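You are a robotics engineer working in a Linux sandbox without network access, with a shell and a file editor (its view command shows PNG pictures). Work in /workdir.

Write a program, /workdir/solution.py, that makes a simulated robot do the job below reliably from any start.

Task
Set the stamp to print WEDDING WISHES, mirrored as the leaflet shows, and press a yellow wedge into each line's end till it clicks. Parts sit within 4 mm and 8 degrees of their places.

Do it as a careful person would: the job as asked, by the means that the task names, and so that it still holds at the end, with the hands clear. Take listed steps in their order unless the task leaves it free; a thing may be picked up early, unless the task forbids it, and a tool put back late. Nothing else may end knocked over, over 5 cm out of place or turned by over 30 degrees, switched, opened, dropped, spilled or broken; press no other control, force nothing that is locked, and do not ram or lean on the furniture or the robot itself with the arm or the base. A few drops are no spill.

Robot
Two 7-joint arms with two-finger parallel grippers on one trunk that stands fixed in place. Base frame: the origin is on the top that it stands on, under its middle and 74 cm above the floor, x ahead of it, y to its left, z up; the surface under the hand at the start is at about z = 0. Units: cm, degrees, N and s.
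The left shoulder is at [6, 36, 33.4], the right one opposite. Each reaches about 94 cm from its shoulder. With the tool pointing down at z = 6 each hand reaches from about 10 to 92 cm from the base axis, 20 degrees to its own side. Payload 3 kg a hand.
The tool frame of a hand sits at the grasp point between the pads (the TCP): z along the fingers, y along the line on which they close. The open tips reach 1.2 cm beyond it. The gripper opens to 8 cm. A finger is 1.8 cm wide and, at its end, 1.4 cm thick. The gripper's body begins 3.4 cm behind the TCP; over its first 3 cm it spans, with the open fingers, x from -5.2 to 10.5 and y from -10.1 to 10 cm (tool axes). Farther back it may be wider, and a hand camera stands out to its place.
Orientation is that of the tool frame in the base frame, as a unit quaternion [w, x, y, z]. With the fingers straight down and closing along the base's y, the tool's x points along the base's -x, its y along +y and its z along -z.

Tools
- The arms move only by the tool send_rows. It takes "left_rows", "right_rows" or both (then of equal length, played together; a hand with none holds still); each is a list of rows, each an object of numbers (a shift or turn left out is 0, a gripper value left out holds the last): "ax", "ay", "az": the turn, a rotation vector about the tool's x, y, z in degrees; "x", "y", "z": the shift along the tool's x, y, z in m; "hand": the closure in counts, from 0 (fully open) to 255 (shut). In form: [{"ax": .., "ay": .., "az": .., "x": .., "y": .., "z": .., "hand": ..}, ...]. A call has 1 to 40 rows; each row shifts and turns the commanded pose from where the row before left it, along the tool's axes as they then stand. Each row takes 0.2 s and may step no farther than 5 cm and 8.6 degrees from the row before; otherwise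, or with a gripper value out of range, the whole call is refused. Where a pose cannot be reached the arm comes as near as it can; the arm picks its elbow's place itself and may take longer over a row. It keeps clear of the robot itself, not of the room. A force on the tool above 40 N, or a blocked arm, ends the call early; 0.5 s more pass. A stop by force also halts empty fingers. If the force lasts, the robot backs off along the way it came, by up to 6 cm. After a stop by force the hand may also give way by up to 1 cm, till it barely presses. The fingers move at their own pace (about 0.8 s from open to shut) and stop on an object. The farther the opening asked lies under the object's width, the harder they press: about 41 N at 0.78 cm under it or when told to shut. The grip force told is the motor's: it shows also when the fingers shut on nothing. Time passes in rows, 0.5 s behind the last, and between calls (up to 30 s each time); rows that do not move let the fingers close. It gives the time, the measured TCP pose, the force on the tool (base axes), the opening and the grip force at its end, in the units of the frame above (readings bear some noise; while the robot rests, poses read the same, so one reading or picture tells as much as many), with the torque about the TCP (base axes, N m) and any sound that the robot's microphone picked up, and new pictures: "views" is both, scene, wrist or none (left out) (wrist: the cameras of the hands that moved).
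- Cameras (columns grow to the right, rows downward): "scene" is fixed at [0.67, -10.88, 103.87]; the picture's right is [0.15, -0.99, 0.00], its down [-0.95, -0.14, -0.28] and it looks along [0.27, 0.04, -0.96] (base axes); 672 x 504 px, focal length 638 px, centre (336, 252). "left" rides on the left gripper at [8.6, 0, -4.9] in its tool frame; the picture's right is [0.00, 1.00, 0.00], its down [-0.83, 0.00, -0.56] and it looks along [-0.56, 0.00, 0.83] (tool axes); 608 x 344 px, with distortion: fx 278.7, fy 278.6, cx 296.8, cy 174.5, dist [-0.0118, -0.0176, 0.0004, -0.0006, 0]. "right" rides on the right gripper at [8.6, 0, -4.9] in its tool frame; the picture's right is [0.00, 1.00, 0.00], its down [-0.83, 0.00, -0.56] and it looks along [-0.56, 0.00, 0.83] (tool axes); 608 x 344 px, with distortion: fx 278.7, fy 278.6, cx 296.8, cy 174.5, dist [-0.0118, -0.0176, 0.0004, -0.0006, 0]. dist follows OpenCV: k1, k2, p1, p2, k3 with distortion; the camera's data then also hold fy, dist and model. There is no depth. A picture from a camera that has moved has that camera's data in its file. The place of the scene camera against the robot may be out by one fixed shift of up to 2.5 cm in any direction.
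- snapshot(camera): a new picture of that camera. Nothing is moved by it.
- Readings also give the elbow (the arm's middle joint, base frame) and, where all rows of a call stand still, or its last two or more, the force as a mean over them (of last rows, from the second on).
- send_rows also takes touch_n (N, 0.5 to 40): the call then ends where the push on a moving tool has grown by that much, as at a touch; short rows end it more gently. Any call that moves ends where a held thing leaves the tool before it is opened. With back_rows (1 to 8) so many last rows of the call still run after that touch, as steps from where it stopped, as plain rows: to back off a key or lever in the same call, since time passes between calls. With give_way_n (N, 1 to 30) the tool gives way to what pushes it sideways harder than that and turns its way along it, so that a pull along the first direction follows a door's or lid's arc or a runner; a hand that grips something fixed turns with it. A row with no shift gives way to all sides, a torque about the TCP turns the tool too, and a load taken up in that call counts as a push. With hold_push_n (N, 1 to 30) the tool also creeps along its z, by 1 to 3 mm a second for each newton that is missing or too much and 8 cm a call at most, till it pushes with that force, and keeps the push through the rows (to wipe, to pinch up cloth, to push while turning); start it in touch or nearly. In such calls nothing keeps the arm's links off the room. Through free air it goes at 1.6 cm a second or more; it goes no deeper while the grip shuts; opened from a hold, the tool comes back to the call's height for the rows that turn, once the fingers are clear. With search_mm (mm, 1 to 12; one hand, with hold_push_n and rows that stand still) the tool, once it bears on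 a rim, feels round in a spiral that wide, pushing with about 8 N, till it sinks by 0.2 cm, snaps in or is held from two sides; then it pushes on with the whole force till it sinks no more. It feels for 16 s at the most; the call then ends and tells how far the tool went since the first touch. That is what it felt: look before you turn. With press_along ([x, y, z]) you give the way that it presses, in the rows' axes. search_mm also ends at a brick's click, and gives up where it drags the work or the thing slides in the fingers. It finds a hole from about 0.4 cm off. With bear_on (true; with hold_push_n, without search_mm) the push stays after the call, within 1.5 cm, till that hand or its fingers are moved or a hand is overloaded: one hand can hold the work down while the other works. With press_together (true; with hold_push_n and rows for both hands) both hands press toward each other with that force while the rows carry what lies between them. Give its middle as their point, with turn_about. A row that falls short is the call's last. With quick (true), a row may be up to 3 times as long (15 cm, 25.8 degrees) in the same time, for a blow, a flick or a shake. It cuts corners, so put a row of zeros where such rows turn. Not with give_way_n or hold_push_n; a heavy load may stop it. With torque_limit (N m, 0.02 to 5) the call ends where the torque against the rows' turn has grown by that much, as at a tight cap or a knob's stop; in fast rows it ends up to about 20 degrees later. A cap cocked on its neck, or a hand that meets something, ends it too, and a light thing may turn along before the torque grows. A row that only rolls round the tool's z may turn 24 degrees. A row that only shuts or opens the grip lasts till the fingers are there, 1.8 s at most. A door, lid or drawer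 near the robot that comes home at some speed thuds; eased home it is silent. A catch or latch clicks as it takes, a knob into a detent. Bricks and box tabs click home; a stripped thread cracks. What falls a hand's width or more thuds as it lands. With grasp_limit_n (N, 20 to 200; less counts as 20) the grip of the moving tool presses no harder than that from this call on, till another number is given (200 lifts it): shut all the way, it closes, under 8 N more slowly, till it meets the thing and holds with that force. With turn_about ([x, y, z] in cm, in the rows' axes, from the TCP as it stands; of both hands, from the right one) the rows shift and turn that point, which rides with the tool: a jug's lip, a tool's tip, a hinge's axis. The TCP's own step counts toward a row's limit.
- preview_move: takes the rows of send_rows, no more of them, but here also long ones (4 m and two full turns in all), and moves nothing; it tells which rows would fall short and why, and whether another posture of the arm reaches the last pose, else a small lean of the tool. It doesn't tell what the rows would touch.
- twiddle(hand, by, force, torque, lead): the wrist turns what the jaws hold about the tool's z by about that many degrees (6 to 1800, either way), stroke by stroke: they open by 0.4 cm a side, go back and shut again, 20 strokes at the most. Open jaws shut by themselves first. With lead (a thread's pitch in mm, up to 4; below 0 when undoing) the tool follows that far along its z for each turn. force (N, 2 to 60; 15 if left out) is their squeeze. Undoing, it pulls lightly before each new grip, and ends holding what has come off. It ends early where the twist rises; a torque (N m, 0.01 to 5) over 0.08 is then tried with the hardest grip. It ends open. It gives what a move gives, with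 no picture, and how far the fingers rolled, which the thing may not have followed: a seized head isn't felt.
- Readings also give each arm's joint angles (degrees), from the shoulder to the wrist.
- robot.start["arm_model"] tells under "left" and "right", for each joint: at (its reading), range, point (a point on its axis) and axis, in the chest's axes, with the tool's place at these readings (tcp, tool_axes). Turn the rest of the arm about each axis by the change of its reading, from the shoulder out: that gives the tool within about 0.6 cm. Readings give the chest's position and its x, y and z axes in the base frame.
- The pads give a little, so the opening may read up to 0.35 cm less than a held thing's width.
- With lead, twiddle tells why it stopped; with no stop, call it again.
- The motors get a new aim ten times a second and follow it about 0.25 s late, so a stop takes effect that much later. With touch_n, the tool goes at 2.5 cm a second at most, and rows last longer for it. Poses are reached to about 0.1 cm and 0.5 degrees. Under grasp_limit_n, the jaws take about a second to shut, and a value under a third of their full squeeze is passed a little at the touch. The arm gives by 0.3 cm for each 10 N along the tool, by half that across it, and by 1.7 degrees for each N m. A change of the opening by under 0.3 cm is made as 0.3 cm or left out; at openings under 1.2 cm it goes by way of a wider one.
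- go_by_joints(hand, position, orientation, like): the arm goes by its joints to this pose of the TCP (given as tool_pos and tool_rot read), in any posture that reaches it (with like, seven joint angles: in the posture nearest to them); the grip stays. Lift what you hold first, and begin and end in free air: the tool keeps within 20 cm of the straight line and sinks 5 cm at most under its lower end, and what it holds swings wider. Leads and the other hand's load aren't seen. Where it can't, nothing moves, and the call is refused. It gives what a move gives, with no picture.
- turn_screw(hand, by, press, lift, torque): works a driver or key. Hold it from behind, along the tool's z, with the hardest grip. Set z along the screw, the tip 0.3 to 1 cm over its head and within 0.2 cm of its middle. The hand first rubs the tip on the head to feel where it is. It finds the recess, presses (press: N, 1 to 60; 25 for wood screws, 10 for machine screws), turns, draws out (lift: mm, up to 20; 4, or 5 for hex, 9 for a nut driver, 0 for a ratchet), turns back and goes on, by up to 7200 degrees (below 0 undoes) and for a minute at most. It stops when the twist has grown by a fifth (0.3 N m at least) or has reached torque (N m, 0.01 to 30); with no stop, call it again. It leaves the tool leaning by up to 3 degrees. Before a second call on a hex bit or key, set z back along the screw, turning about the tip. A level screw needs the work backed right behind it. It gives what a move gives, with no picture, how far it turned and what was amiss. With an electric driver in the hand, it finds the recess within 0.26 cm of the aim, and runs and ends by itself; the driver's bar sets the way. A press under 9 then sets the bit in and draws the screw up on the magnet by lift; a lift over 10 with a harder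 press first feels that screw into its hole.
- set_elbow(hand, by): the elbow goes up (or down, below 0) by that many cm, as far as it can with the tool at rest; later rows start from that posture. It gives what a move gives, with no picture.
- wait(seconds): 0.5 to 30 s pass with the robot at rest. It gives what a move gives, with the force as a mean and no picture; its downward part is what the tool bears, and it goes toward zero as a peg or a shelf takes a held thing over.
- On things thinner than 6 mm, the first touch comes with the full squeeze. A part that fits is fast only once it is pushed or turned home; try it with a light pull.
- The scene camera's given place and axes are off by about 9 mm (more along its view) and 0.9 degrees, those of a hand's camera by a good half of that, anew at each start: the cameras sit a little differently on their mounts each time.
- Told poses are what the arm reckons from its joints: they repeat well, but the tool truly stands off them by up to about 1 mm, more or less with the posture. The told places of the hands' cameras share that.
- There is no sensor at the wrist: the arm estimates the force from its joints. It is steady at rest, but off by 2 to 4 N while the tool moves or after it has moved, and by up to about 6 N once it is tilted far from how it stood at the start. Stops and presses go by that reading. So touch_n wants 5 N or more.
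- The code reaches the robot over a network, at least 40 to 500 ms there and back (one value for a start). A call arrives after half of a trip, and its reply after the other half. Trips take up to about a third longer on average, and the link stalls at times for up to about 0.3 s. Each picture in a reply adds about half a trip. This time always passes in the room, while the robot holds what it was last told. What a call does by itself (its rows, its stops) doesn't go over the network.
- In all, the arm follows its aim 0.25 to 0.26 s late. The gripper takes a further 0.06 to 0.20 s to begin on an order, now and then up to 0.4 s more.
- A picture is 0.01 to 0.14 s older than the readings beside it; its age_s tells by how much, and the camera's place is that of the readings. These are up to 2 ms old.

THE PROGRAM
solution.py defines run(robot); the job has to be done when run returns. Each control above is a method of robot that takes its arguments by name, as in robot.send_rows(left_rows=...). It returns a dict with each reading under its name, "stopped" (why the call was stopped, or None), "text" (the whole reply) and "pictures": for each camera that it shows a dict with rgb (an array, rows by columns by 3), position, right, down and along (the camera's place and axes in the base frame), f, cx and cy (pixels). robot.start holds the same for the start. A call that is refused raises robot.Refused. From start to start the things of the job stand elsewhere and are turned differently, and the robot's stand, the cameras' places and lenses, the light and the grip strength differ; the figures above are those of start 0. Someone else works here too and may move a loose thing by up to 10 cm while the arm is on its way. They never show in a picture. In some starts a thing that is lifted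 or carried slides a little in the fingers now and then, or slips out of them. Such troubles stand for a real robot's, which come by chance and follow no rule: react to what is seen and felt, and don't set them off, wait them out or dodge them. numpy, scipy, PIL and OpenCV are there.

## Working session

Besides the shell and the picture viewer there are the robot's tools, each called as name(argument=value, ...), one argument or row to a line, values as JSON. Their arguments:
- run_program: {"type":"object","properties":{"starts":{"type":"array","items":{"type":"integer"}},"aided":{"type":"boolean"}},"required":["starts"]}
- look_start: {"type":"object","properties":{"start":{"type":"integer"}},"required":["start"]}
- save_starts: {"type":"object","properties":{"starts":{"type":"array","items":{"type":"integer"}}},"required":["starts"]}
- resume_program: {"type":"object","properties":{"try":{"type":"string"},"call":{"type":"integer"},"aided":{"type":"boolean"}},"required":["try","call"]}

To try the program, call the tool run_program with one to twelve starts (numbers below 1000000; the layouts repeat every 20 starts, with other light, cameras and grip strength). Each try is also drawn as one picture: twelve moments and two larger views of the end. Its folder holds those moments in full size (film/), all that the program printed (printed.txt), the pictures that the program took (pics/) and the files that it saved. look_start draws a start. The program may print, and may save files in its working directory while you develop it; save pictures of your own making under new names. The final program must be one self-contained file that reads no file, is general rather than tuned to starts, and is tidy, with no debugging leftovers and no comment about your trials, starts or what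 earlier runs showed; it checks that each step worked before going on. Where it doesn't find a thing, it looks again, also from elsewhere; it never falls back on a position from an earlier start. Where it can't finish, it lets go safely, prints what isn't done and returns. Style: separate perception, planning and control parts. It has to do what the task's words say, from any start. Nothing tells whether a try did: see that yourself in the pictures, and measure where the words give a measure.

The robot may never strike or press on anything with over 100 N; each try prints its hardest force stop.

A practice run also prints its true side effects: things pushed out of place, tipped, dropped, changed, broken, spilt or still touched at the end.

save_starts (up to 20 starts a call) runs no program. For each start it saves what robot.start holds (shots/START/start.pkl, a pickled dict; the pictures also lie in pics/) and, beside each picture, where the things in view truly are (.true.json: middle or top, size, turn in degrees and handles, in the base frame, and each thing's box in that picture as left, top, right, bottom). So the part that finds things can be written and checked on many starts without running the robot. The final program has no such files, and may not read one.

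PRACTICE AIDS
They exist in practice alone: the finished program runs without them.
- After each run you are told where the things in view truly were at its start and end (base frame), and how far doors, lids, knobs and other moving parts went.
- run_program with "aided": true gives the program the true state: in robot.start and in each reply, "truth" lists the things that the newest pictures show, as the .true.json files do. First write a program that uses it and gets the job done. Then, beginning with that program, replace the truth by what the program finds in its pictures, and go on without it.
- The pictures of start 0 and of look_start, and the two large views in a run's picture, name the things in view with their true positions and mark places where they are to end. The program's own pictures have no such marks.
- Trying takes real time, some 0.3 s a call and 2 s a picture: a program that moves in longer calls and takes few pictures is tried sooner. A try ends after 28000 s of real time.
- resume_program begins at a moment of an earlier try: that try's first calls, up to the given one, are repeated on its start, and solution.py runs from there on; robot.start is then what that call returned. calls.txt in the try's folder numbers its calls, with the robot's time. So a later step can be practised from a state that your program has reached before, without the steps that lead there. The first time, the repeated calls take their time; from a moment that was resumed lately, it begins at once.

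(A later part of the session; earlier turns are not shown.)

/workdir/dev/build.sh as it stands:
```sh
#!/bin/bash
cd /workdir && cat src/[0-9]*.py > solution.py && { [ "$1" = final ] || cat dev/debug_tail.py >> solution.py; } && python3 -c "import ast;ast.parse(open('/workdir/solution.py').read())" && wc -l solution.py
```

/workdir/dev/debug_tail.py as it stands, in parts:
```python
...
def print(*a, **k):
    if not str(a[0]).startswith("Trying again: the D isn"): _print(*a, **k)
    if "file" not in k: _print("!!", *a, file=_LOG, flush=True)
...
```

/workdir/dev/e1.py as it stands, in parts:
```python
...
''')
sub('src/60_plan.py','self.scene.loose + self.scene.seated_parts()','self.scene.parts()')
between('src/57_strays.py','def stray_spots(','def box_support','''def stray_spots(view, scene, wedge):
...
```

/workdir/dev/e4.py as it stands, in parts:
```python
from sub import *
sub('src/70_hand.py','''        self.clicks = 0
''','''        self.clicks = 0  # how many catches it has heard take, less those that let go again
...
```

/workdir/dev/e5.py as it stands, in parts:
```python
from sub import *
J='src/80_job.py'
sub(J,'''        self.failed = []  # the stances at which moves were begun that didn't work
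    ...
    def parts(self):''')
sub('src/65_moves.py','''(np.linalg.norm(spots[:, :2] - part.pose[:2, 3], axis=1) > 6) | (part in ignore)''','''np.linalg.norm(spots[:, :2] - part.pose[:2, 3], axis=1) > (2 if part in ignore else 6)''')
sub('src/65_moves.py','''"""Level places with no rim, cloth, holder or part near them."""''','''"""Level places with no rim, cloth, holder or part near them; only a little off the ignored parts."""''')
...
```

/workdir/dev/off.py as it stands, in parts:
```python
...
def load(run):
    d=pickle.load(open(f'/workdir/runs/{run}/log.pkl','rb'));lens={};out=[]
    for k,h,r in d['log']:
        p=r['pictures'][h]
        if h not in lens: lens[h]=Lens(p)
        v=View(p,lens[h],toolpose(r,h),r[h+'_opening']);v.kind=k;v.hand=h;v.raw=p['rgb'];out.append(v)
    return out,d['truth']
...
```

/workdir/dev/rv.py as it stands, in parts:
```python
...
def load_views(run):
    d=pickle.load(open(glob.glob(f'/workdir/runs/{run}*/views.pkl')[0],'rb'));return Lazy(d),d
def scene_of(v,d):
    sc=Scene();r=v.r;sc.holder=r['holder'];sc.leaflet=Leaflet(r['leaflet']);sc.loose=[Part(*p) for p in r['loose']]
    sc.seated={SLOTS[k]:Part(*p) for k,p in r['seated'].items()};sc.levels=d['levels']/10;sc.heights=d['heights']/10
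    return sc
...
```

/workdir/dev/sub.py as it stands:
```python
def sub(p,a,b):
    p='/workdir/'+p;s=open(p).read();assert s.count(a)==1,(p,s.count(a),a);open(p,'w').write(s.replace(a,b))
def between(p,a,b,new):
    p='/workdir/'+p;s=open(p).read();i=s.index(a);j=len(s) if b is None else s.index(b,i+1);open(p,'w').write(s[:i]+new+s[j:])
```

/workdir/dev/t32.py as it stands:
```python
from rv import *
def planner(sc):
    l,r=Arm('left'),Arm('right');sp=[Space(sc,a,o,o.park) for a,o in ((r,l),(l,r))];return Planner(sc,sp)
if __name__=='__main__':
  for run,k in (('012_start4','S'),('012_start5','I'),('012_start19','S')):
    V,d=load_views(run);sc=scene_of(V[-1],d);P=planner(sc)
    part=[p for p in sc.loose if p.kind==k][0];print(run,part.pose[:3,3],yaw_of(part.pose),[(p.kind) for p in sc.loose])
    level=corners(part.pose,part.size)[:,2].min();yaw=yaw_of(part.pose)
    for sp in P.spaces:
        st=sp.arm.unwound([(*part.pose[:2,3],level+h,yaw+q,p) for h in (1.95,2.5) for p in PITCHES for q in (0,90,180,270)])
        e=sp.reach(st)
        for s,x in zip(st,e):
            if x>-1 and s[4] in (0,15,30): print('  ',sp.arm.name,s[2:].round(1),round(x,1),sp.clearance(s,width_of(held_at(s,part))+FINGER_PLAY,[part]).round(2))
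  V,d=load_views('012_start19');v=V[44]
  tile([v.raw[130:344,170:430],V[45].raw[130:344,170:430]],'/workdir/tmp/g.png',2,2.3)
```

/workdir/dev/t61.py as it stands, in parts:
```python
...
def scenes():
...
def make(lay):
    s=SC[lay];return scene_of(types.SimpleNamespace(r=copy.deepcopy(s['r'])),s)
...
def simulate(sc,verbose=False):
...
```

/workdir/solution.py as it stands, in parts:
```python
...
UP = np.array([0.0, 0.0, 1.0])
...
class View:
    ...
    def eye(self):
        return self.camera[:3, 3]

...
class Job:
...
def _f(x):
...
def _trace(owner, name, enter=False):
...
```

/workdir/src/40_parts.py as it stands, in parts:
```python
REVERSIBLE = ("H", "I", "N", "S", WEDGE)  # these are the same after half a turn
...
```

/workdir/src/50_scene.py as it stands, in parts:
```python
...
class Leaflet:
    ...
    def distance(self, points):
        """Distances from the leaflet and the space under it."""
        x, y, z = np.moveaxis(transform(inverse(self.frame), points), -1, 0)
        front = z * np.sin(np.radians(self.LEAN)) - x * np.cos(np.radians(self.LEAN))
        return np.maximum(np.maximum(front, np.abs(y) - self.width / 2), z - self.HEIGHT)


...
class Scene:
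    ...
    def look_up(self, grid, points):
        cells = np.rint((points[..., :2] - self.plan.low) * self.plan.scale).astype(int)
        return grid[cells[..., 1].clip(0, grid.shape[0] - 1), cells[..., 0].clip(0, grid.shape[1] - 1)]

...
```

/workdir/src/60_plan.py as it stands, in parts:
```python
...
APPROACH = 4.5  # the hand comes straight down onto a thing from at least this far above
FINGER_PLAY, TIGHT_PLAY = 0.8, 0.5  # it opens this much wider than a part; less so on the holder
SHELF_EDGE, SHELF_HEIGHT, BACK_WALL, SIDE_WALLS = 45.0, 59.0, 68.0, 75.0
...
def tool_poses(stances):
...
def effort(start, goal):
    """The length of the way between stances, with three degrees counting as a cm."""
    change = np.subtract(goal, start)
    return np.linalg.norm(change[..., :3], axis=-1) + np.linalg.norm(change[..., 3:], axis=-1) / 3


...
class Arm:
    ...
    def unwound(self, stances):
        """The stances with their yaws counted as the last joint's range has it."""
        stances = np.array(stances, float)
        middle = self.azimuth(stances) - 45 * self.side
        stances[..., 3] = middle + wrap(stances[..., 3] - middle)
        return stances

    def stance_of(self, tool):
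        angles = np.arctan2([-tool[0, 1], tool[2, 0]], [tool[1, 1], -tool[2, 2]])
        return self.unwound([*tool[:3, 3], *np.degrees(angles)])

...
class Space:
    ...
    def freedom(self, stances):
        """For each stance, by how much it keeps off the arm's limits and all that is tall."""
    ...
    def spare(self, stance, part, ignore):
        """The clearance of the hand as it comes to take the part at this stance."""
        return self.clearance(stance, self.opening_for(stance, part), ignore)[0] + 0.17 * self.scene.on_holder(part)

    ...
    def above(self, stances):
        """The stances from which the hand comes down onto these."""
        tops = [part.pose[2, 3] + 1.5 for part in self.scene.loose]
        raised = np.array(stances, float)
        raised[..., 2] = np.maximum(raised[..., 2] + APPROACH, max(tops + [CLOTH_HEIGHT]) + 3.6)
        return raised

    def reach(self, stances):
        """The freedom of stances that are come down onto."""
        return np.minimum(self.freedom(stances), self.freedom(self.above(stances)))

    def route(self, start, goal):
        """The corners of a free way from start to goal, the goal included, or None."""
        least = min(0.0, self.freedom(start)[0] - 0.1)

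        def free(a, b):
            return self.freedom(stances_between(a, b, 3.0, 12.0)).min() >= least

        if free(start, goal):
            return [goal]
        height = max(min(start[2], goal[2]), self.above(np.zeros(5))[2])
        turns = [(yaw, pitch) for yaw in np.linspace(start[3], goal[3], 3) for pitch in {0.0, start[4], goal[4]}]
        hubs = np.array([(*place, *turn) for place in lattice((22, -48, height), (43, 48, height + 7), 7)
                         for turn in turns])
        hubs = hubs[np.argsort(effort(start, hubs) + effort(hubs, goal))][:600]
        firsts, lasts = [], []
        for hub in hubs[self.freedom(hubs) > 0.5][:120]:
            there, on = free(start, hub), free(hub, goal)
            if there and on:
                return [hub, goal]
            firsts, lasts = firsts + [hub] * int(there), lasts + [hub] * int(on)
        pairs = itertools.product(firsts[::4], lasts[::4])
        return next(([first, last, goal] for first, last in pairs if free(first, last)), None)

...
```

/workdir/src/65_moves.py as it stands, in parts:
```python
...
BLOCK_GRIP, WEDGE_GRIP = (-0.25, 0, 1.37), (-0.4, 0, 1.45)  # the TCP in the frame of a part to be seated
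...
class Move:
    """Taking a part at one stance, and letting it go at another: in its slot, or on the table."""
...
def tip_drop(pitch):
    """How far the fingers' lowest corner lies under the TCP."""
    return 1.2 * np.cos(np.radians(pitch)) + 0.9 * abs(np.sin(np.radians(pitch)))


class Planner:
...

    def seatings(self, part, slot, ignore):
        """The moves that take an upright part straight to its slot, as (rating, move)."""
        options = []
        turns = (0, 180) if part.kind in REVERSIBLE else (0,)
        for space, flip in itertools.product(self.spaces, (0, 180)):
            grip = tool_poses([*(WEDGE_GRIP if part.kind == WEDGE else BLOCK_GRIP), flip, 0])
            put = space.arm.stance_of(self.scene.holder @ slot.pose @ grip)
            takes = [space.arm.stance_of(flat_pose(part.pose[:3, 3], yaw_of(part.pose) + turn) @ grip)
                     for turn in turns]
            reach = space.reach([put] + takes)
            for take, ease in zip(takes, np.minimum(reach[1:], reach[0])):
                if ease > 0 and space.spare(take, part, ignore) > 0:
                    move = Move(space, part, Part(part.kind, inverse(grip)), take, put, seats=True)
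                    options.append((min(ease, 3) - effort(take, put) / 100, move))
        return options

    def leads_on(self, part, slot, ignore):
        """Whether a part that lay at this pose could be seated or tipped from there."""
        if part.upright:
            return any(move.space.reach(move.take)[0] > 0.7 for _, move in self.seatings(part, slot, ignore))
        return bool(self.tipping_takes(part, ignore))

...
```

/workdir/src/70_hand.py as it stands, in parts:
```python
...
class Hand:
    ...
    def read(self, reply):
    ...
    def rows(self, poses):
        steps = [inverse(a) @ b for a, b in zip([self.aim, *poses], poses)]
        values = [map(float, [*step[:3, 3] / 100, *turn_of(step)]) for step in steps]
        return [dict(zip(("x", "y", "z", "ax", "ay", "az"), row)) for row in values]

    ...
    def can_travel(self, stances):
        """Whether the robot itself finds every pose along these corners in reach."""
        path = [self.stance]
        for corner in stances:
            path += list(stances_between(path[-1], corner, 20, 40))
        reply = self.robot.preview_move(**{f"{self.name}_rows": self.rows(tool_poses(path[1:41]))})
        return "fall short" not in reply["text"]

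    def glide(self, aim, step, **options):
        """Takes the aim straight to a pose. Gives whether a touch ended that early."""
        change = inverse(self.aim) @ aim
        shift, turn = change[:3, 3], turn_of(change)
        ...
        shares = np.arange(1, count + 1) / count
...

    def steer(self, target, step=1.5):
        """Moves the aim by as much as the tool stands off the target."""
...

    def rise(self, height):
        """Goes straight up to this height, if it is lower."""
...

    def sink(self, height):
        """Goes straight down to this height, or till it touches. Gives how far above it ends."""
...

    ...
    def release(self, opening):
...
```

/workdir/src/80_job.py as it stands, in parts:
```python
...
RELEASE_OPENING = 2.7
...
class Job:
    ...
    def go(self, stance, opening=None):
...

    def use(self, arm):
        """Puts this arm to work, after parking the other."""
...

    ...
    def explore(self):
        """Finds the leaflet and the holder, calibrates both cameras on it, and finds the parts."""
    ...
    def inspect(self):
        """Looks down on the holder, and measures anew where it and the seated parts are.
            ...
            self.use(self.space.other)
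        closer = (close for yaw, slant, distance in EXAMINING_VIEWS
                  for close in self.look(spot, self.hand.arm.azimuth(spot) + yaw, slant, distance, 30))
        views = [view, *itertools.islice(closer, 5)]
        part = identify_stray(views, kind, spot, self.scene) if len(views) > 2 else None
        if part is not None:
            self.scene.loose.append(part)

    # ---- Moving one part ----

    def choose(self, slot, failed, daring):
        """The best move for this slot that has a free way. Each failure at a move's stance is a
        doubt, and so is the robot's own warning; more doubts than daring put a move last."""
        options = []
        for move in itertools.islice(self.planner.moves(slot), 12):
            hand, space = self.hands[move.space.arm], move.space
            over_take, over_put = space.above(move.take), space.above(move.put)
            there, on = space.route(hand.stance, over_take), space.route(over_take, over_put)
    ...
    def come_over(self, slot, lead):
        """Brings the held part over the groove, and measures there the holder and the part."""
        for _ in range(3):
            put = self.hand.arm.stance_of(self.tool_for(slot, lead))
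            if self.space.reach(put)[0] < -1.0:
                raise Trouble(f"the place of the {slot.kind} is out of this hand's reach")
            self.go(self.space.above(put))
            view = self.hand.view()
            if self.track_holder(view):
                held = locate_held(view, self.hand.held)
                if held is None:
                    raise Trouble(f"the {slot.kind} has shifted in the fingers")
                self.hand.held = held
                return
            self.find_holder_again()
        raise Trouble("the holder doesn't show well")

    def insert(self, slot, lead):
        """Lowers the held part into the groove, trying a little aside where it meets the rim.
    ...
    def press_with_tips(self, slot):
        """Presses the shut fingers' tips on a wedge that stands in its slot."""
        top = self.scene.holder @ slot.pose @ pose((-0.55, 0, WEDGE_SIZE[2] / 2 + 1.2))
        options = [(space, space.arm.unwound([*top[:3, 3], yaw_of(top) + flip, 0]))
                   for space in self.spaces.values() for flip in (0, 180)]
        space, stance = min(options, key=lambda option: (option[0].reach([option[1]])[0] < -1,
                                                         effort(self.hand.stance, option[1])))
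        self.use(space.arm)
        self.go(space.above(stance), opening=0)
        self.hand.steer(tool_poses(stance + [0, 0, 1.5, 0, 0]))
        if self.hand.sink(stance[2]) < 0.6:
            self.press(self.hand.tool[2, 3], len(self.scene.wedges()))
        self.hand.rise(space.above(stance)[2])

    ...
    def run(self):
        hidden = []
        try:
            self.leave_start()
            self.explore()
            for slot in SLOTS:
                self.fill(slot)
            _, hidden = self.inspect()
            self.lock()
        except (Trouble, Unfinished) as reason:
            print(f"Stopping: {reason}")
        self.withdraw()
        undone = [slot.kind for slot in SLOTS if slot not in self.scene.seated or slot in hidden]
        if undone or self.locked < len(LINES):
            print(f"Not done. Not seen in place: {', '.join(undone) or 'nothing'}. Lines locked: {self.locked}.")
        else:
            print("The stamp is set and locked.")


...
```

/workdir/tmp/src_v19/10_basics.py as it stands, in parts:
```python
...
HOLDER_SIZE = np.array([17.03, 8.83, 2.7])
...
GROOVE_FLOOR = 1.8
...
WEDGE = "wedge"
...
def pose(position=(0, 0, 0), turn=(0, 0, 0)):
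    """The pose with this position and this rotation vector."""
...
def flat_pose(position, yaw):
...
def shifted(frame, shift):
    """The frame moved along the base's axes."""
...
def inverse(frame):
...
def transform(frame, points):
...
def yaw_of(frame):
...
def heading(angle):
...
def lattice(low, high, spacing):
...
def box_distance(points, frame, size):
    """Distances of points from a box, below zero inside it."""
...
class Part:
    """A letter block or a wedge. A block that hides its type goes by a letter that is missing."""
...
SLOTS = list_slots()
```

```bash
cd /workdir/dev && python3 - <<'E'
import pickle
SC=pickle.load(open('/workdir/tmp/scenes.pkl','rb'))
import glob
for f in sorted(glob.glob('/workdir/runs/0*_start*/views.pkl')):
    d=pickle.load(open(f,'rb'))
    if not d.get('truth'): continue
    def pos(T): return [(t['name'],t['centre'],t.get('yaw')) for t in T or []]
    h0=[p for p in pos(d['truth']) if p[0]=='type holder']
    hs=[p for r in d['views'] for p in pos(r.get('truth')) if p[0]=='type holder']
    if h0 and hs:
        import numpy as np
        a=np.array([p[1][:2] for p in h0+hs]);j=np.linalg.norm(np.diff(a,axis=0),axis=1)
        if j.max()>2: k=j.argmax();print(f.split('/')[-2],(h0+hs)[k][1:],(h0+hs)[k+1][1:])
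E
cat > t63.py <<'E'
from t61 import *
def hv(seed):
    rng=np.random.default_rng(seed);lay=[l for l in sorted(SC) if l!=10][seed%19];sc=make(lay);H=sc.holder
    for _ in range(200):
        q=flat_pose(H[:3,3]+heading(rng.uniform(0,360))*rng.uniform(4,10),yaw_of(H)+rng.uniform(-15,15))
        pts=transform(q,lattice((-8.8,-4.7,0),(8.8,4.7,0),1))
        if sc.look_up(sc.heights,pts).max()<0.1 and sc.leaflet.distance(pts).min()>0.5 and np.hypot(pts[:,0]-6,pts[:,1]).min()>7 and all(box_distance(p.pose[:3,3],q,HOLDER_SIZE*[1,1,99])>2 for p in sc.loose):
            sc.holder=q;return lay,sc,H
    return lay,None,H
for seed in range(int(sys.argv[1]),int(sys.argv[2])):
    lay,sc,H0=hv(seed)
    if sc is None: continue
    H=sc.holder;P=planner(sc);bad=[]
    for slot in SLOTS:
        e=max(sp.reach([sp.arm.stance_of(H@slot.pose@tool_poses([*(WEDGE_GRIP if slot.kind==WEDGE else BLOCK_GRIP),flip,0]))])[0] for sp in P.spaces for flip in (0,180))
        if e<0: bad.append((slot.kind,round(e,1)))
    print(seed,lay,'BAD' if bad else 'ok',H0[:2,3].round(1),H[:2,3].round(1),round(yaw_of(H)),'leaflet',sc.leaflet.frame[:2,3].round(1),bad)
E
python3 t63.py 0 190 > ../tmp/mc_h.txt; grep -c ok ../tmp/mc_h.txt; grep -c BAD ../tmp/mc_h.txt; grep BAD ../tmp/mc_h.txt | cut -c1-200 | head -40
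```

```text
019_start224 ([29.1, -7.0, 1.4], 34.0) ([38.5, -7.4, 1.4], 32.0)
020_start230 ([37.1, -3.1, 1.4], 44.0) ([28.0, -5.1, 1.4], 43.0)
135
55
15 16 BAD [32.  -8.2] [ 28.8 -16.5] -165 leaflet [51.6 -8.1] [('W', np.float64(-0.2))]
16 17 BAD [ 28.6 -12.1] [ 22.5 -14.8] 175 leaflet [52.2 -5.4] [('W', np.float64(-3.9)), ('E', np.float64(-2.8)), ('D', np.float64(-1.7)), ('D', np.float64(-0.5)), ('W', np.float64(-2.4)), ('I', np.flo
17 18 BAD [37.9 -8.3] [ 40.7 -12.4] 45 leaflet [51.6 -5.1] [('W', np.float64(-1.0))]
18 19 BAD [29.   3.5] [22.3  8.4] -171 leaflet [51.4  6. ] [('W', np.float64(-1.8)), ('E', np.float64(-0.6)), ('W', np.float64(-2.5)), ('I', np.float64(-1.3)), ('S', np.float64(-0.1))]
23 4 BAD [29.1 -7.1] [ 26.4 -14.5] 23 leaflet [ 52.1 -12.2] [('G', np.float64(-0.7)), ('wedge', np.float64(-1.9)), ('wedge', np.float64(-0.9))]
27 8 BAD [ 35.2 -12.3] [ 40.4 -12. ] -41 leaflet [ 51.9 -11.4] [('W', np.float64(-0.5))]
35 17 BAD [ 28.6 -12.1] [25.  -6.4] -160 leaflet [52.2 -5.4] [('W', np.float64(-0.4))]
36 18 BAD [37.9 -8.3] [40.6 -2.5] 55 leaflet [51.6 -5.1] [('W', np.float64(-0.7))]
41 3 BAD [34.2  6.1] [42.4  3.6] 83 leaflet [51.1  3.6] [('W', np.float64(-1.7)), ('I', np.float64(-1.6)), ('S', np.float64(-1.4)), ('H', np.float64(-1.2)), ('E', np.float64(-1.1)), ('S', np.float64(-
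44 6 BAD [37.6  6.5] [41.6 10.4] 68 leaflet [52.9  7.1] [('W', np.float64(-0.4))]
47 9 BAD [27.4 -9.1] [ 27.  -17.6] -169 leaflet [ 53.3 -11.6] [('W', np.float64(-1.5)), ('E', np.float64(-0.4)), ('W', np.float64(-0.6))]
48 11 BAD [30.  -8.3] [24.3 -3.3] -3 leaflet [ 53.5 -10.5] [('G', np.float64(-0.0)), ('wedge', np.float64(-1.0)), ('wedge', np.float64(-0.6))]
49 12 BAD [27.1 -9.2] [22.2 -3.5] 92 leaflet [51.6 -1.2] [('W', np.float64(-3.2)), ('E', np.float64(-3.7)), ('D', np.float64(-3.6)), ('D', np.float64(-3.4)), ('I', np.float64(-2.4)), ('N', np.float64(
59 2 BAD [29.4  2.9] [25.7  6.4] -105 leaflet [53.5  4. ] [('W', np.float64(-0.8))]
61 4 BAD [29.1 -7.1] [ 27.4 -13.5] 49 leaflet [ 52.1 -12.2] [('wedge', np.float64(-0.8))]
70 14 BAD [28.6  4. ] [22.4  9.7] -34 leaflet [52.9  4.1] [('N', np.float64(-0.5)), ('G', np.float64(-1.7)), ('E', np.float64(-1.1)), ('S', np.float64(-2.1)), ('wedge', np.float64(-2.8)), ('wedge', np
73 17 BAD [ 28.6 -12.1] [ 22.7 -11.8] -180 leaflet [52.2 -5.4] [('W', np.float64(-3.2)), ('E', np.float64(-2.1)), ('D', np.float64(-1.0)), ('W', np.float64(-2.0)), ('I', np.float64(-0.8))]
77 1 BAD [37.7 -7.1] [ 41.3 -10.5] 104 leaflet [52.8  2.9] [('E', np.float64(-0.2)), ('S', np.float64(-0.7)), ('wedge', np.float64(-1.2))]
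78 2 BAD [29.4  2.9] [21.1  7.5] -94 leaflet [53.5  4. ] [('W', np.float64(-0.9)), ('E', np.float64(-0.6)), ('W', np.float64(-4.2)), ('I', np.float64(-3.5)), ('S', np.float64(-2.0)), ('H', np.float64(
82 6 BAD [37.6  6.5] [44.   5.7] 84 leaflet [52.9  7.1] [('W', np.float64(-1.5)), ('I', np.float64(-1.4)), ('S', np.float64(-1.2)), ('H', np.float64(-1.1)), ('E', np.float64(-0.9)), ('S', np.float64(-
86 11 BAD [30.  -8.3] [ 26.2 -11.6] 0 leaflet [ 53.5 -10.5] [('wedge', np.float64(-0.7)), ('wedge', np.float64(-0.9))]
87 12 BAD [27.1 -9.2] [20.6 -8.4] 86 leaflet [51.6 -1.2] [('W', np.float64(-3.6)), ('E', np.float64(-3.5)), ('D', np.float64(-3.0)), ('D', np.float64(-1.9)), ('I', np.float64(-1.5)), ('N', np.float64(
88 13 BAD [ 32.6 -13.5] [34.8 -5.6] -55 leaflet [ 47.  -11.5] [('W', np.float64(-0.2))]
90 15 BAD [34.  -6.5] [28.4 -0.7] 48 leaflet [52.5 -1.4] [('wedge', np.float64(-0.1))]
92 17 BAD [ 28.6 -12.1] [ 25.  -14.8] -177 leaflet [52.2 -5.4] [('W', np.float64(-2.3)), ('E', np.float64(-1.1)), ('W', np.float64(-1.1))]
95 0 BAD [ 35.4 -11.8] [ 26.3 -14.2] 176 leaflet [ 51.8 -17.4] [('W', np.float64(-1.5)), ('E', np.float64(-0.3))]
98 3 BAD [34.2  6.1] [42.7  2.9] 82 leaflet [51.1  3.6] [('W', np.float64(-2.1)), ('I', np.float64(-1.9)), ('S', np.float64(-1.7)), ('H', np.float64(-1.5)), ('E', np.float64(-1.3)), ('S', np.float64(-
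99 4 BAD [29.1 -7.1] [21.7 -7.4] 34 leaflet [ 52.1 -12.2] [('I', np.float64(-1.6)), ('N', np.float64(-3.0)), ('G', np.float64(-3.2)), ('S', np.float64(-1.0)), ('wedge', np.float64(-3.8)), ('wedge', np
105 11 BAD [30.  -8.3] [ 23.6 -15.8] -16 leaflet [ 53.5 -10.5] [('N', np.float64(-0.4)), ('G', np.float64(-1.3)), ('H', np.float64(-0.3)), ('E', np.float64(-1.2)), ('S', np.float64(-2.3)), ('wedge', n
107 13 BAD [ 32.6 -13.5] [24.  -8.5] -71 leaflet [ 47.  -11.5] [('wedge', np.float64(-1.2))]
108 14 BAD [28.6  4. ] [25.3  8.4] -41 leaflet [52.9  4.1] [('S', np.float64(-0.1)), ('wedge', np.float64(-0.3)), ('wedge', np.float64(-0.9))]
109 15 BAD [34.  -6.5] [25.3 -9. ] 55 leaflet [52.5 -1.4] [('G', np.float64(-0.3)), ('wedge', np.float64(-1.3))]
112 18 BAD [37.9 -8.3] [ 40.5 -13.2] 38 leaflet [51.6 -5.1] [('W', np.float64(-0.5))]
123 9 BAD [27.4 -9.1] [ 25.7 -13.1] -176 leaflet [ 53.3 -11.6] [('W', np.float64(-1.6)), ('E', np.float64(-0.5)), ('W', np.float64(-0.3))]
126 13 BAD [ 32.6 -13.5] [ 37.3 -14.1] -72 leaflet [ 47.  -11.5] [('W', np.float64(-1.9)), ('E', np.float64(-1.4)), ('D', np.float64(-0.9)), ('D', np.float64(-0.4))]
130 17 BAD [ 28.6 -12.1] [ 24.3 -10.8] -179 leaflet [52.2 -5.4] [('W', np.float64(-2.0)), ('E', np.float64(-0.9)), ('W', np.float64(-0.8))]
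131 18 BAD [37.9 -8.3] [40.6 -4.7] 58 leaflet [51.6 -5.1] [('W', np.float64(-0.8))]
133 0 BAD [ 35.4 -11.8] [ 28.7 -15.3] 177 leaflet [ 51.8 -17.4] [('W', np.float64(-0.1))]
134 1 BAD [37.7 -7.1] [43.  -5.2] 107 leaflet [52.8  2.9] [('S', np.float64(-0.3)), ('H', np.float64(-0.9)), ('E', np.float64(-1.4)), ('S', np.float64(-2.0)), ('wedge', np.float64(-2.6))]
135 2 BAD [29.4  2.9] [24.   1.2] -82 leaflet [53.5  4. ] [('W', np.float64(-0.4)), ('I', np.float64(-1.3)), ('S', np.float64(-1.7)), ('H', np.float64(-1.6)), ('E', np.float64(-1.6)), ('S', np.float64
```

```bash
cd /workdir/dev && cat > t64.py <<'E'
from t61 import *
def sr(P,H): return [max(sp.reach([sp.arm.stance_of(H@slot.pose@tool_poses([*(WEDGE_GRIP if slot.kind==WEDGE else BLOCK_GRIP),flip,0]))])[0] for sp in P.spaces for flip in (0,180)) for slot in SLOTS]
for f in sorted(glob.glob('/workdir/runs/0[12][0189]_start*/views.pkl'),key=lambda f:int(f.split('start')[1].split('/')[0])%20):
    run=f.split('/')[-2]
    if run[:3] not in ('018','019','020','021'): continue
    V,d=load_views(run);rs=[r for r in d['views'] if len(r['loose'])>10]
    if not rs: continue
    sc=scene_of(types.SimpleNamespace(r=rs[0]),d);P=planner(sc);a=sr(P,sc.holder);H1=d['views'][-1]['holder'];b=sr(P,H1)
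    print(run,int(run.split('start')[1])%20,sc.holder[:2,3].round(1),round(yaw_of(sc.holder)),'min',round(min(a),1),np.argmin(a),'end',round(min(b),1),np.argmin(b),'creep',(H1-sc.holder)[:2,3].round(1))
E
python3 t64.py
```

```text
018_start120 0 [ 35.3 -11.8] -175 min 4.1 7 end 4.0 7 creep [-0.6  0. ]
021_start400 0 [ 35.4 -11.8] -175 min 4.1 7 end 4.1 7 creep [-0.3 -0.1]
021_start401 1 [37.7 -7.1] 109 min 2.0 14 end 2.1 14 creep [-0.1  0.2]
020_start221 1 [37.7 -6.8] 109 min 1.9 14 end 2.0 14 creep [-0.2  0.3]
019_start221 1 [37.7 -6.8] 109 min 1.9 14 end 2.0 14 creep [-0.1  0.1]
018_start121 1 [37.7 -6.8] 109 min 1.9 14 end 2.2 0 creep [-0.3  0.6]
019_start222 2 [29.5  2.8] -94 min 0.8 8 end 0.9 8 creep [-0.  -0.2]
021_start402 2 [29.4  2.9] -94 min 0.8 8 end 0.8 8 creep [-0.   0.1]
020_start222 2 [29.5  2.8] -94 min 0.8 8 end 1.0 8 creep [-0.  -0.5]
021_start403 3 [34.2  6.1] 95 min 1.8 13 end 1.7 13 creep [-0.1  0.4]
019_start223 3 [34.2  6.2] 94 min 1.8 13 end 1.7 13 creep [-0.   0.8]
020_start224 4 [29.1 -7.2] 33 min 1.3 13 end 1.5 13 creep [0.2 0.2]
019_start224 4 [38.5 -7.4] 28 min 2.9 9 end 2.9 9 creep [0. 0.]
021_start404 4 [29.1 -7.1] 34 min 1.3 13 end 1.5 13 creep [0.2 0.3]
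021_start405 5 [38.6  1.6] 37 min 1.7 13 end 1.6 7 creep [0.9 0.7]
019_start225 5 [38.4  1.8] 37 min 1.6 13 end 1.6 13 creep [0.4 0.4]
020_start225 5 [38.4  1.8] 36 min 1.6 13 end 1.7 13 creep [0.8 0.6]
021_start406 6 [37.6  6.5] 71 min 2.0 13 end 2.2 13 creep [0.  0.7]
018_start126 6 [37.9  6.5] 72 min 2.1 13 end 2.5 13 creep [0.4 1.4]
020_start327 7 [37.7 -0.9] 33 min 2.1 13 end 2.0 13 creep [0.2 0.3]
020_start227 7 [37.7 -0.9] 33 min 2.1 13 end 2.2 13 creep [0.4 0.2]
021_start407 7 [37.6 -0.8] 34 min 2.1 13 end 2.0 13 creep [0.1 0.1]
019_start227 7 [37.7 -0.9] 33 min 2.1 13 end 2.1 13 creep [0. 0.]
019_start228 8 [ 35.2 -12.3] -36 min 3.2 13 end 3.2 13 creep [ 0. -0.]
020_start228 8 [ 35.2 -12.3] -35 min 3.2 13 end 3.2 13 creep [ 0.2 -0.1]
018_start109 9 [27.4 -9.1] -168 min 0.3 0 end 0.1 0 creep [-0.3 -0.2]
020_start229 9 [27.4 -9.1] -168 min 0.4 0 end 0.3 0 creep [-0.  -0.2]
020_start230 10 [28.  -5.1] 43 min 0.1 13 end 0.3 13 creep [0.2 0.2]
018_start111 11 [30.  -8.1] -4 min 1.8 13 end 1.9 13 creep [ 0.7 -0. ]
020_start231 11 [30.  -8.3] -4 min 1.8 13 end 2.0 13 creep [ 0.4 -0.4]
018_start112 12 [27.2 -9.2] 95 min 1.2 0 end 1.0 0 creep [-0.   0.3]
020_start232 12 [27.1 -9.3] 96 min 1.0 0 end 1.0 0 creep [-0.1  0.1]
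021_start412 12 [27.1 -9.2] 96 min 1.0 0 end 0.9 0 creep [-0.   0.6]
021_start413 13 [ 32.6 -13.5] -61 min 1.8 0 end 1.6 0 creep [ 0.3 -0.7]
019_start213 13 [ 32.5 -13.5] -60 min 2.4 0 end 2.3 0 creep [ 0.1 -0.2]
018_start113 13 [ 32.5 -13.4] -61 min 2.7 0 end 2.4 0 creep [ 0.3 -0.4]
018_start114 14 [28.6  4. ] -28 min 1.4 10 end 1.4 14 creep [ 0.6 -0.5]
018_start115 15 [34.  -6.5] 48 min 2.6 0 end 2.6 0 creep [0.3 0.3]
018_start116 16 [32.  -8.2] -160 min 2.9 7 end 2.9 7 creep [-0.4 -0.2]
021_start416 16 [32.  -8.2] -161 min 2.9 7 end 2.8 7 creep [-0.7 -0.1]
019_start116 16 [32.  -8.2] -160 min 2.9 7 end 2.9 7 creep [-0.5 -0.1]
020_start116 16 [32.  -8.2] -160 min 2.9 7 end 2.9 7 creep [-0.3 -0.1]
018_start117 17 [ 28.6 -12.1] -173 min 0.4 0 end 0.3 0 creep [-0.1 -0.1]
019_start117 17 [ 28.6 -12.1] -173 min 0.4 0 end 0.1 0 creep [-0.4 -0.2]
018_start118 18 [37.9 -8.3] 44 min 1.7 7 end 1.5 7 creep [0.3 0.4]
021_start419 19 [29.   3.5] -164 min 0.3 0 end 0.3 0 creep [-0.3 -0.3]
```

```bash
cd /workdir && cp -r src tmp/src_v21 && python3 - <<'E'
import sys; sys.path.insert(0,'dev')
from sub import *
p='src/60_plan.py'
sub(p,'''        least = min(0.0, self.freedom(start)[0] - 0.1)
''','''        least = min(0.1, self.freedom(start)[0], max(self.freedom(goal)[0], -LEEWAY)) - 0.1
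''')
sub(p,'''FINGER_PLAY, TIGHT_PLAY =''','''SQUEEZE = 0.7  # so much of the margin round tall things is given up for a slot that needs it
FINGER_PLAY, TIGHT_PLAY =''')
sub(p,'-LEEWAY','-SQUEEZE')
p='src/65_moves.py'
between(p,'    def seatings(self','    def leads_on','''    def slot_stances(self, slot, holder):
        """The ways for a hand to stand at a slot, as (reach, space, grip, stance)."""
        options = []
        for space, flip in itertools.product(self.spaces, (0, 180)):
            grip = tool_poses([*(WEDGE_GRIP if slot.kind == WEDGE else BLOCK_GRIP), flip, 0])
            put = space.arm.stance_of(holder @ slot.pose @ grip)
            options.append((space.reach([put])[0], space, grip, put))
        return options

    def seatings(self, part, slot, ignore):
        """The moves that take an upright part straight to its slot, as (rating, move)."""
        options, stances = [], self.slot_stances(slot, self.scene.holder)
        least = np.clip(max(reach for reach, *_ in stances) - 0.3, -SQUEEZE, 0)
        turns = (0, 180) if part.kind in REVERSIBLE else (0,)
        for (reach, space, grip, put), turn in itertools.product(stances, turns):
            take = space.arm.stance_of(flat_pose(part.pose[:3, 3], yaw_of(part.pose) + turn) @ grip)
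            ease = space.reach([take])[0]
            if reach > least and ease > 0 and space.spare(take, part, ignore) > 0:
                move = Move(space, part, Part(part.kind, inverse(grip)), take, put, seats=True)
                options.append((min(reach, ease, 3) - effort(take, put) / 100, move))
        return options

    def slots_in_reach(self, holder, least):
        """Whether each slot can be reached so freely, with the holder at this pose."""
        return all(any(reach > least for reach, *_ in self.slot_stances(slot, holder)) for slot in SLOTS)

    def holder_slide(self):
        """The shortest slide of the empty holder that brings all slots well in reach, with the
        fingers on the ridge between its grooves, as (space, stance, shift). Or None."""
        scene = self.scene
        underside = lattice(-HOLDER_SIZE / 2, HOLDER_SIZE / 2, 1) * [1, 1, 0]
        stances = [(*transform(scene.holder, (x, 0, GROOVE_FLOOR + 0.2 + tip_drop(pitch))),
                    yaw_of(scene.holder) + flip, pitch)
                   for pitch in (0, 15, -15, 30, -25) for x in (0, -2.5, 2.5, -4.5, 4.5) for flip in (0, 180)]
        takes = [(space, space.arm.unwound(stance)) for stance in stances for space in self.spaces]
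        takes = [(space, take) for space, take in takes if space.reach([take])[0] > 0]
        for shift in sorted(lattice((-9, -9, 0), (9, 9, 0), 1), key=np.linalg.norm):
            holder = shifted(scene.holder, shift)
            clear = scene.look_up(scene.heights, transform(holder, underside)).max() < 0.1 and all(
                box_distance(part.pose[:3, 3], holder, HOLDER_SIZE * [1, 1, 99]) > 3 for part in scene.loose)
            if clear and self.slots_in_reach(holder, 0.8):
                for space, take in takes:
                    if space.reach([take + [*shift, 0, 0]])[0] > 0:
                        return space, take, shift
        return None

''')
p='src/80_job.py'
sub(p,'''    # ---- Moving one part ----
''','''    def bring_holder_in_reach(self):
        """Slides the empty holder a little, where it stands too near to something tall."""
        for _ in range(3):
            slide = None if self.planner.slots_in_reach(self.scene.holder, 0) else self.planner.holder_slide()
            if slide is None:
                return
            space, take, shift = slide
            self.use(space.arm)
            self.go(space.above(take), RELEASE_OPENING)
            hand = self.hand
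            hand.steer(tool_poses(take + [0, 0, 1.5, 0, 0]))
            if hand.sink(take[2]) < 0.3:
                hand.grip()
                before = hand.tool
                with suppress(Trouble):
                    hand.glide(shifted(hand.aim, shift), 0.6)
                self.scene.holder = shifted(self.scene.holder, (hand.tool - before)[:3, 3] * [1, 1, 0])
                hand.release(RELEASE_OPENING)
            hand.rise(space.above(take)[2])
            self.inspect()

    # ---- Moving one part ----
''')
sub(p,'''            self.explore()
''','''            self.explore()
            self.bring_holder_in_reach()
''')
sub(p,'''key=lambda option: (option[0].reach([option[1]])[0] < -1,''','''key=lambda option: (-min(option[0].reach([option[1]])[0], 0),''')
sub(p,'''reach(put)[0] < -1.0:''','''reach(put)[0] < -SQUEEZE - 0.3:''')
p='src/70_hand.py'
sub(p,'''        reply = self.robot.preview_move(**{f"{self.name}_rows": self.rows(tool_poses(path[1:41]))})
        return "fall short" not in reply["text"]
''','''        try:
            reply = self.robot.preview_move(**{f"{self.name}_rows": self.rows(tool_poses(path[1:41]))})
        except self.robot.Refused:
            return False
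        return "fall short" not in reply["text"]
''')
E
cat > dev/t65.py <<'E'
from t61 import *
src=open('t63.py').read();exec(src[src.index('def hv'):src.index('for seed in')])
n=0
for seed in range(int(sys.argv[1]),int(sys.argv[2])):
    lay,sc,H0=hv(seed)
    if sc is None: continue
    P=planner(sc);H=sc.holder
    if P.slots_in_reach(H,0): continue
    t=time.time();s=P.holder_slide();t=time.time()-t
    if s: sc.holder=shifted(H,s[2])
    why,n=simulate(sc) if len(sys.argv)>3 else ('',0)
    print(seed,lay,H[:2,3].round(1),round(yaw_of(H)),'->',s and (s[0].arm.name,s[1].round(1).tolist(),s[2][:2].tolist()),f'{t:.1f}s',why,n,flush=True)
E
cd dev; export OMP_NUM_THREADS=1; (python3 t65.py 0 95 1 > ../tmp/a.txt &); python3 t65.py 95 190 1 > ../tmp/b.txt; sleep 20; cat ../tmp/a.txt ../tmp/b.txt
```

```text
Still running in the background as job /tmp/bash_jobs.1000/2ca98b87a6df (pid 8029).
```

```bash
sleep 60; cd /workdir; cat tmp/a.txt tmp/b.txt
```

```text
15 16 [ 28.8 -16.5] -165 -> ('left', [28.8, -16.5, 3.2, -165.2, 0.0], [2.0, 0.0]) 0.3s None 29
16 17 [ 22.5 -14.8] 175 -> ('left', [22.5, -14.8, 3.2, -185.1, 0.0], [7.0, 2.0]) 1.3s None 27
17 18 [ 40.7 -12.4] 45 -> ('left', [40.7, -12.4, 3.2, -134.6, 0.0], [-2.0, 1.0]) 0.8s None 25
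18 19 [22.3  8.4] -171 -> ('right', [22.3, 8.4, 3.2, 189.2, 0.0], [5.0, 0.0]) 1.0s None 27
23 4 [ 26.4 -14.5] 23 -> ('left', [26.4, -14.5, 3.2, 22.9, 0.0], [4.0, 2.0]) 3.5s None 27
27 8 [ 40.4 -12. ] -41 -> ('left', [40.4, -12.0, 3.2, -41.2, 0.0], [-2.0, 0.0]) 0.3s None 23
35 17 [25.  -6.4] -160 -> ('left', [25.0, -6.4, 3.2, -159.9, 0.0], [2.0, 0.0]) 0.3s None 26
36 18 [40.6 -2.5] 55 -> ('right', [40.6, -2.5, 3.2, 55.5, 0.0], [-2.0, 0.0]) 0.7s None 24
41 3 [42.4  3.6] 83 -> ('right', [42.4, 3.6, 3.2, 83.4, 0.0], [-3.0, 0.0]) 1.2s None 24
44 6 [41.6 10.4] 68 -> ('right', [41.6, 10.4, 3.2, 68.3, 0.0], [-2.0, 0.0]) 0.8s None 25
47 9 [ 27.  -17.6] -169 -> ('left', [27.0, -17.6, 3.2, -169.1, 0.0], [4.0, 1.0]) 0.6s None 28
48 11 [24.3 -3.3] -3 -> ('left', [24.3, -3.3, 3.2, -183.4, 0.0], [3.0, -3.0]) 2.1s None 25
49 12 [22.2 -3.5] 92 -> ('left', [22.3, -8.0, 3.2, -87.6, 0.0], [5.0, -4.0]) 1.1s None 27
59 2 [25.7  6.4] -105 -> ('right', [25.7, 6.4, 3.2, 75.4, 0.0], [2.0, 0.0]) 0.6s None 25
61 4 [ 27.4 -13.5] 49 -> ('left', [27.4, -13.5, 3.2, -131.0, 0.0], [3.0, 0.0]) 1.5s None 27
70 14 [22.4  9.7] -34 -> ('right', [22.4, 9.7, 3.2, 146.5, 0.0], [6.0, 0.0]) 3.8s None 24
73 17 [ 22.7 -11.8] -180 -> ('left', [22.7, -11.8, 3.2, -179.9, 0.0], [6.0, 2.0]) 1.0s None 27
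77 1 [ 41.3 -10.5] 104 -> ('right', [41.3, -10.5, 3.2, 104.0, 0.0], [-3.0, 0.0]) 1.4s None 21
78 2 [21.1  7.5] -94 -> ('right', [21.3, 10.0, 3.2, 86.1, 0.0], [5.0, 3.0]) 1.6s None 27
82 6 [44.   5.7] 84 -> ('right', [44.0, 5.7, 3.2, 84.3, 0.0], [-3.0, 0.0]) 0.8s None 24
86 11 [ 26.2 -11.6] 0 -> ('left', [26.2, -11.6, 3.2, -0.3, 0.0], [3.0, 0.0]) 1.8s None 27
87 12 [20.6 -8.4] 86 -> ('right', [20.3, -12.9, 3.4, 86.3, 15.0], [6.0, 0.0]) 0.8s None 27
88 13 [34.8 -5.6] -55 -> ('left', [34.8, -5.6, 3.2, -54.9, 0.0], [-2.0, 0.0]) 0.3s None 26
90 15 [28.4 -0.7] 48 -> ('right', [28.4, -0.7, 3.2, 48.4, 0.0], [1.0, -1.0]) 0.4s None 25
92 17 [ 25.  -14.8] -177 -> ('left', [25.0, -14.8, 3.2, -177.4, 0.0], [5.0, 1.0]) 0.7s None 27
95 0 [ 26.3 -14.2] 176 -> ('left', [26.3, -14.2, 3.2, -183.5, 0.0], [4.0, 0.0]) 0.6s None 28
98 3 [42.7  2.9] 82 -> ('right', [42.4, 0.5, 3.2, 81.8, 0.0], [-4.0, 0.0]) 1.6s None 24
99 4 [21.7 -7.4] 34 -> ('left', [23.8, -6.0, 3.2, -145.6, 0.0], [7.0, 0.0]) 3.6s None 26
105 11 [ 23.6 -15.8] -16 -> ('left', [23.6, -15.8, 3.2, -15.9, 0.0], [6.0, 2.0]) 5.2s None 27
107 13 [24.  -8.5] -71 -> ('left', [24.0, -8.5, 3.2, -70.5, 0.0], [1.0, -2.0]) 1.3s None 29
108 14 [25.3  8.4] -41 -> ('right', [25.3, 8.4, 3.2, 139.1, 0.0], [3.0, 0.0]) 2.0s None 24
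109 15 [25.3 -9. ] 55 -> ('left', [25.3, -9.0, 3.2, -124.7, 0.0], [3.0, 1.0]) 1.6s None 27
112 18 [ 40.5 -13.2] 38 -> ('left', [40.5, -13.2, 3.2, -141.9, 0.0], [-2.0, 0.0]) 0.5s None 24
123 9 [ 25.7 -13.1] -176 -> ('left', [25.7, -13.1, 3.2, -176.4, 0.0], [4.0, 0.0]) 0.6s None 28
126 13 [ 37.3 -14.1] -72 -> ('left', [37.3, -14.1, 3.2, -72.5, 0.0], [-4.0, 0.0]) 0.4s None 28
130 17 [ 24.3 -10.8] -179 -> ('left', [24.3, -10.8, 3.2, -178.8, 0.0], [4.0, 2.0]) 0.6s None 27
131 18 [40.6 -4.7] 58 -> ('right', [40.6, -4.7, 3.2, 58.2, 0.0], [-2.0, 0.0]) 0.7s None 24
133 0 [ 28.7 -15.3] 177 -> ('left', [28.7, -15.3, 3.2, -183.2, 0.0], [2.0, 0.0]) 0.3s None 28
134 1 [43.  -5.2] 107 -> ('right', [43.0, -5.2, 3.2, 106.5, 0.0], [-4.0, 0.0]) 2.3s None 20
135 2 [24.   1.2] -82 -> ('right', [24.0, 1.2, 3.2, 97.6, 0.0], [4.0, 3.0]) 1.9s None 24
143 11 [ 25.4 -15.1] 8 -> ('left', [25.4, -15.1, 3.2, 7.7, 0.0], [4.0, 3.0]) 3.5s None 27
145 13 [34.9 -4.5] -55 -> ('left', [34.9, -4.5, 3.2, -55.1, 0.0], [-2.0, 0.0]) 0.3s None 26
147 15 [42.7 -7.1] 52 -> ('right', [42.7, -7.1, 3.2, 51.8, 0.0], [-4.0, 0.0]) 1.3s None 25
148 16 [ 27.2 -13.8] -153 -> ('left', [27.2, -13.8, 3.2, -153.4, 0.0], [2.0, 0.0]) 0.3s None 29
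151 19 [22.9  3.8] -158 -> ('right', [22.9, 3.8, 3.2, 202.0, 0.0], [4.0, 4.0]) 1.3s None 28
153 1 [44.3 -9.9] 97 -> ('right', [43.8, -5.5, 3.4, 97.1, 15.0], [-5.0, 0.0]) 1.8s None 20
```

```bash
cd /workdir; tail -n 9 tmp/b.txt; ps aux | grep t65 | head -3; cat dev/drop_tail.py | head -40; cat > dev/slide_tail.py <<'E'


# ---- DEV: drags the holder to an awkward place first ----
_explore = Job.explore
def _awkward(self):
    _explore(self)
    sc, P = self.scene, self.planner
    H = sc.holder; sign = -1 if H[0, 3] < 31 else 1
    underside = lattice(-HOLDER_SIZE / 2, HOLDER_SIZE / 2, 1) * [1, 1, 0]
    stances = [(*transform(H, (x, 0, GROOVE_FLOOR + 0.2 + tip_drop(0))), yaw_of(H) + flip, 0) for x in (0, -2.5, 2.5, -4.5, 4.5) for flip in (0, 180)]
    best = None
    for dx in np.arange(8, 2, -1) * sign:
        for dy in (0, -2, 2):
            shift = np.array([dx, dy, 0.]); pts = transform(shifted(H, shift), underside)
            if sc.look_up(sc.heights, pts).max() > 0.1 or sc.leaflet.distance(pts).min() < 1 or any(box_distance(p.pose[:3, 3], shifted(H, shift), HOLDER_SIZE * [1, 1, 99]) < 3 for p in sc.loose): continue
            for st in stances:
                for sp in P.spaces:
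                    t = sp.arm.unwound(st)
                    if best is None and sp.reach([t, t + [*shift, 0, 0]]).min() > 0: best = sp, t, shift
    print("forced slide", best and best[2])
    calls = iter([False, True])
    P.slots_in_reach, P.holder_slide = (lambda *a: next(calls)), (lambda: best)
    self.bring_holder_in_reach()
    del P.slots_in_reach, P.holder_slide
    print("holder now", _f(sc.holder), P.slots_in_reach(sc.holder, 0))
    for hand in self.hands.values():
        hand.aim = shifted(hand.aim, hand.lens.floor * UP); hand.lens.floor = 0.0; hand.lens.correction = np.eye(4)
    sc.holder = None
    _explore(self)
Job.explore = _awkward
_trace(Planner, "holder_slide")
E
bash dev/build.sh; cat dev/slide_tail.py >> solution.py
```

```text
133 0 [ 28.7 -15.3] 177 -> ('left', [28.7, -15.3, 3.2, -183.2, 0.0], [2.0, 0.0]) 0.3s None 28
134 1 [43.  -5.2] 107 -> ('right', [43.0, -5.2, 3.2, 106.5, 0.0], [-4.0, 0.0]) 2.3s None 20
135 2 [24.   1.2] -82 -> ('right', [24.0, 1.2, 3.2, 97.6, 0.0], [4.0, 3.0]) 1.9s None 24
143 11 [ 25.4 -15.1] 8 -> ('left', [25.4, -15.1, 3.2, 7.7, 0.0], [4.0, 3.0]) 3.5s None 27
145 13 [34.9 -4.5] -55 -> ('left', [34.9, -4.5, 3.2, -55.1, 0.0], [-2.0, 0.0]) 0.3s None 26
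147 15 [42.7 -7.1] 52 -> ('right', [42.7, -7.1, 3.2, 51.8, 0.0], [-4.0, 0.0]) 1.3s None 25
148 16 [ 27.2 -13.8] -153 -> ('left', [27.2, -13.8, 3.2, -153.4, 0.0], [2.0, 0.0]) 0.3s None 29
151 19 [22.9  3.8] -158 -> ('right', [22.9, 3.8, 3.2, 202.0, 0.0], [4.0, 4.0]) 1.3s None 28
153 1 [44.3 -9.9] 97 -> ('right', [43.8, -5.5, 3.4, 97.1, 15.0], [-5.0, 0.0]) 1.8s None 20
agent     8072  0.0  0.0   4320  2636 ?        S    20:11   0:00 grep t65

def _drop(job, rng, kind, where, low):
    sc=job.scene
    try:
        move=[m for p in sc.loose if p.kind==kind and p.upright for m in itertools.islice(job.planner.shifts(p),1)][0]
        job.use(move.space.arm); job.take(move); hand=job.hand
        for _ in range(300):
            if where=="h": p=transform(sc.holder,(rng.uniform(-7,5),rng.uniform(-3,3),0))
            else: p=np.array([rng.uniform(25,42),rng.uniform(-35,35),0])
            if where!="h" and sc.from_holder(p)<3: continue
            st=hand.arm.unwound([*p[:2],rng.uniform(7.5,8.5),rng.uniform(0,360),np.clip(move.take[4]+rng.choice([0,15] if low else [-25,35,45]),-25,60)])
            if job.space.freedom(st)[0]>1 and job.space.route(hand.stance,st): break
        job.go(st); hand.release(5); _log("DROP",kind,where,_f(p))
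    except Exception as e: print(kind,repr(e)); job.free_hand()
def _run(robot):
    job=Job(robot)
    try:
        job.leave_start(); job.explore(); h=job.scene.holder[:2,3]
        plain=job.scene.missing() or any(np.linalg.norm(h-q)<.6 for q in PLAIN)
        rng=np.random.default_rng(int(abs(h[0])*1000))
        when=[] if plain else [int(k) for k in rng.choice(13,NDROP,replace=False)]+[13+int(rng.integers(2))]
        for k,slot in enumerate(SLOTS):
            if k in when: _drop(job,rng,slot.kind,"h" if rng.random()<.5 else "t",rng.random()<.4)
            job.fill(slot)
    except (Trouble, Unfinished) as reason: print(f"Stopping: {reason}")
    job.withdraw()
2161 solution.py
```

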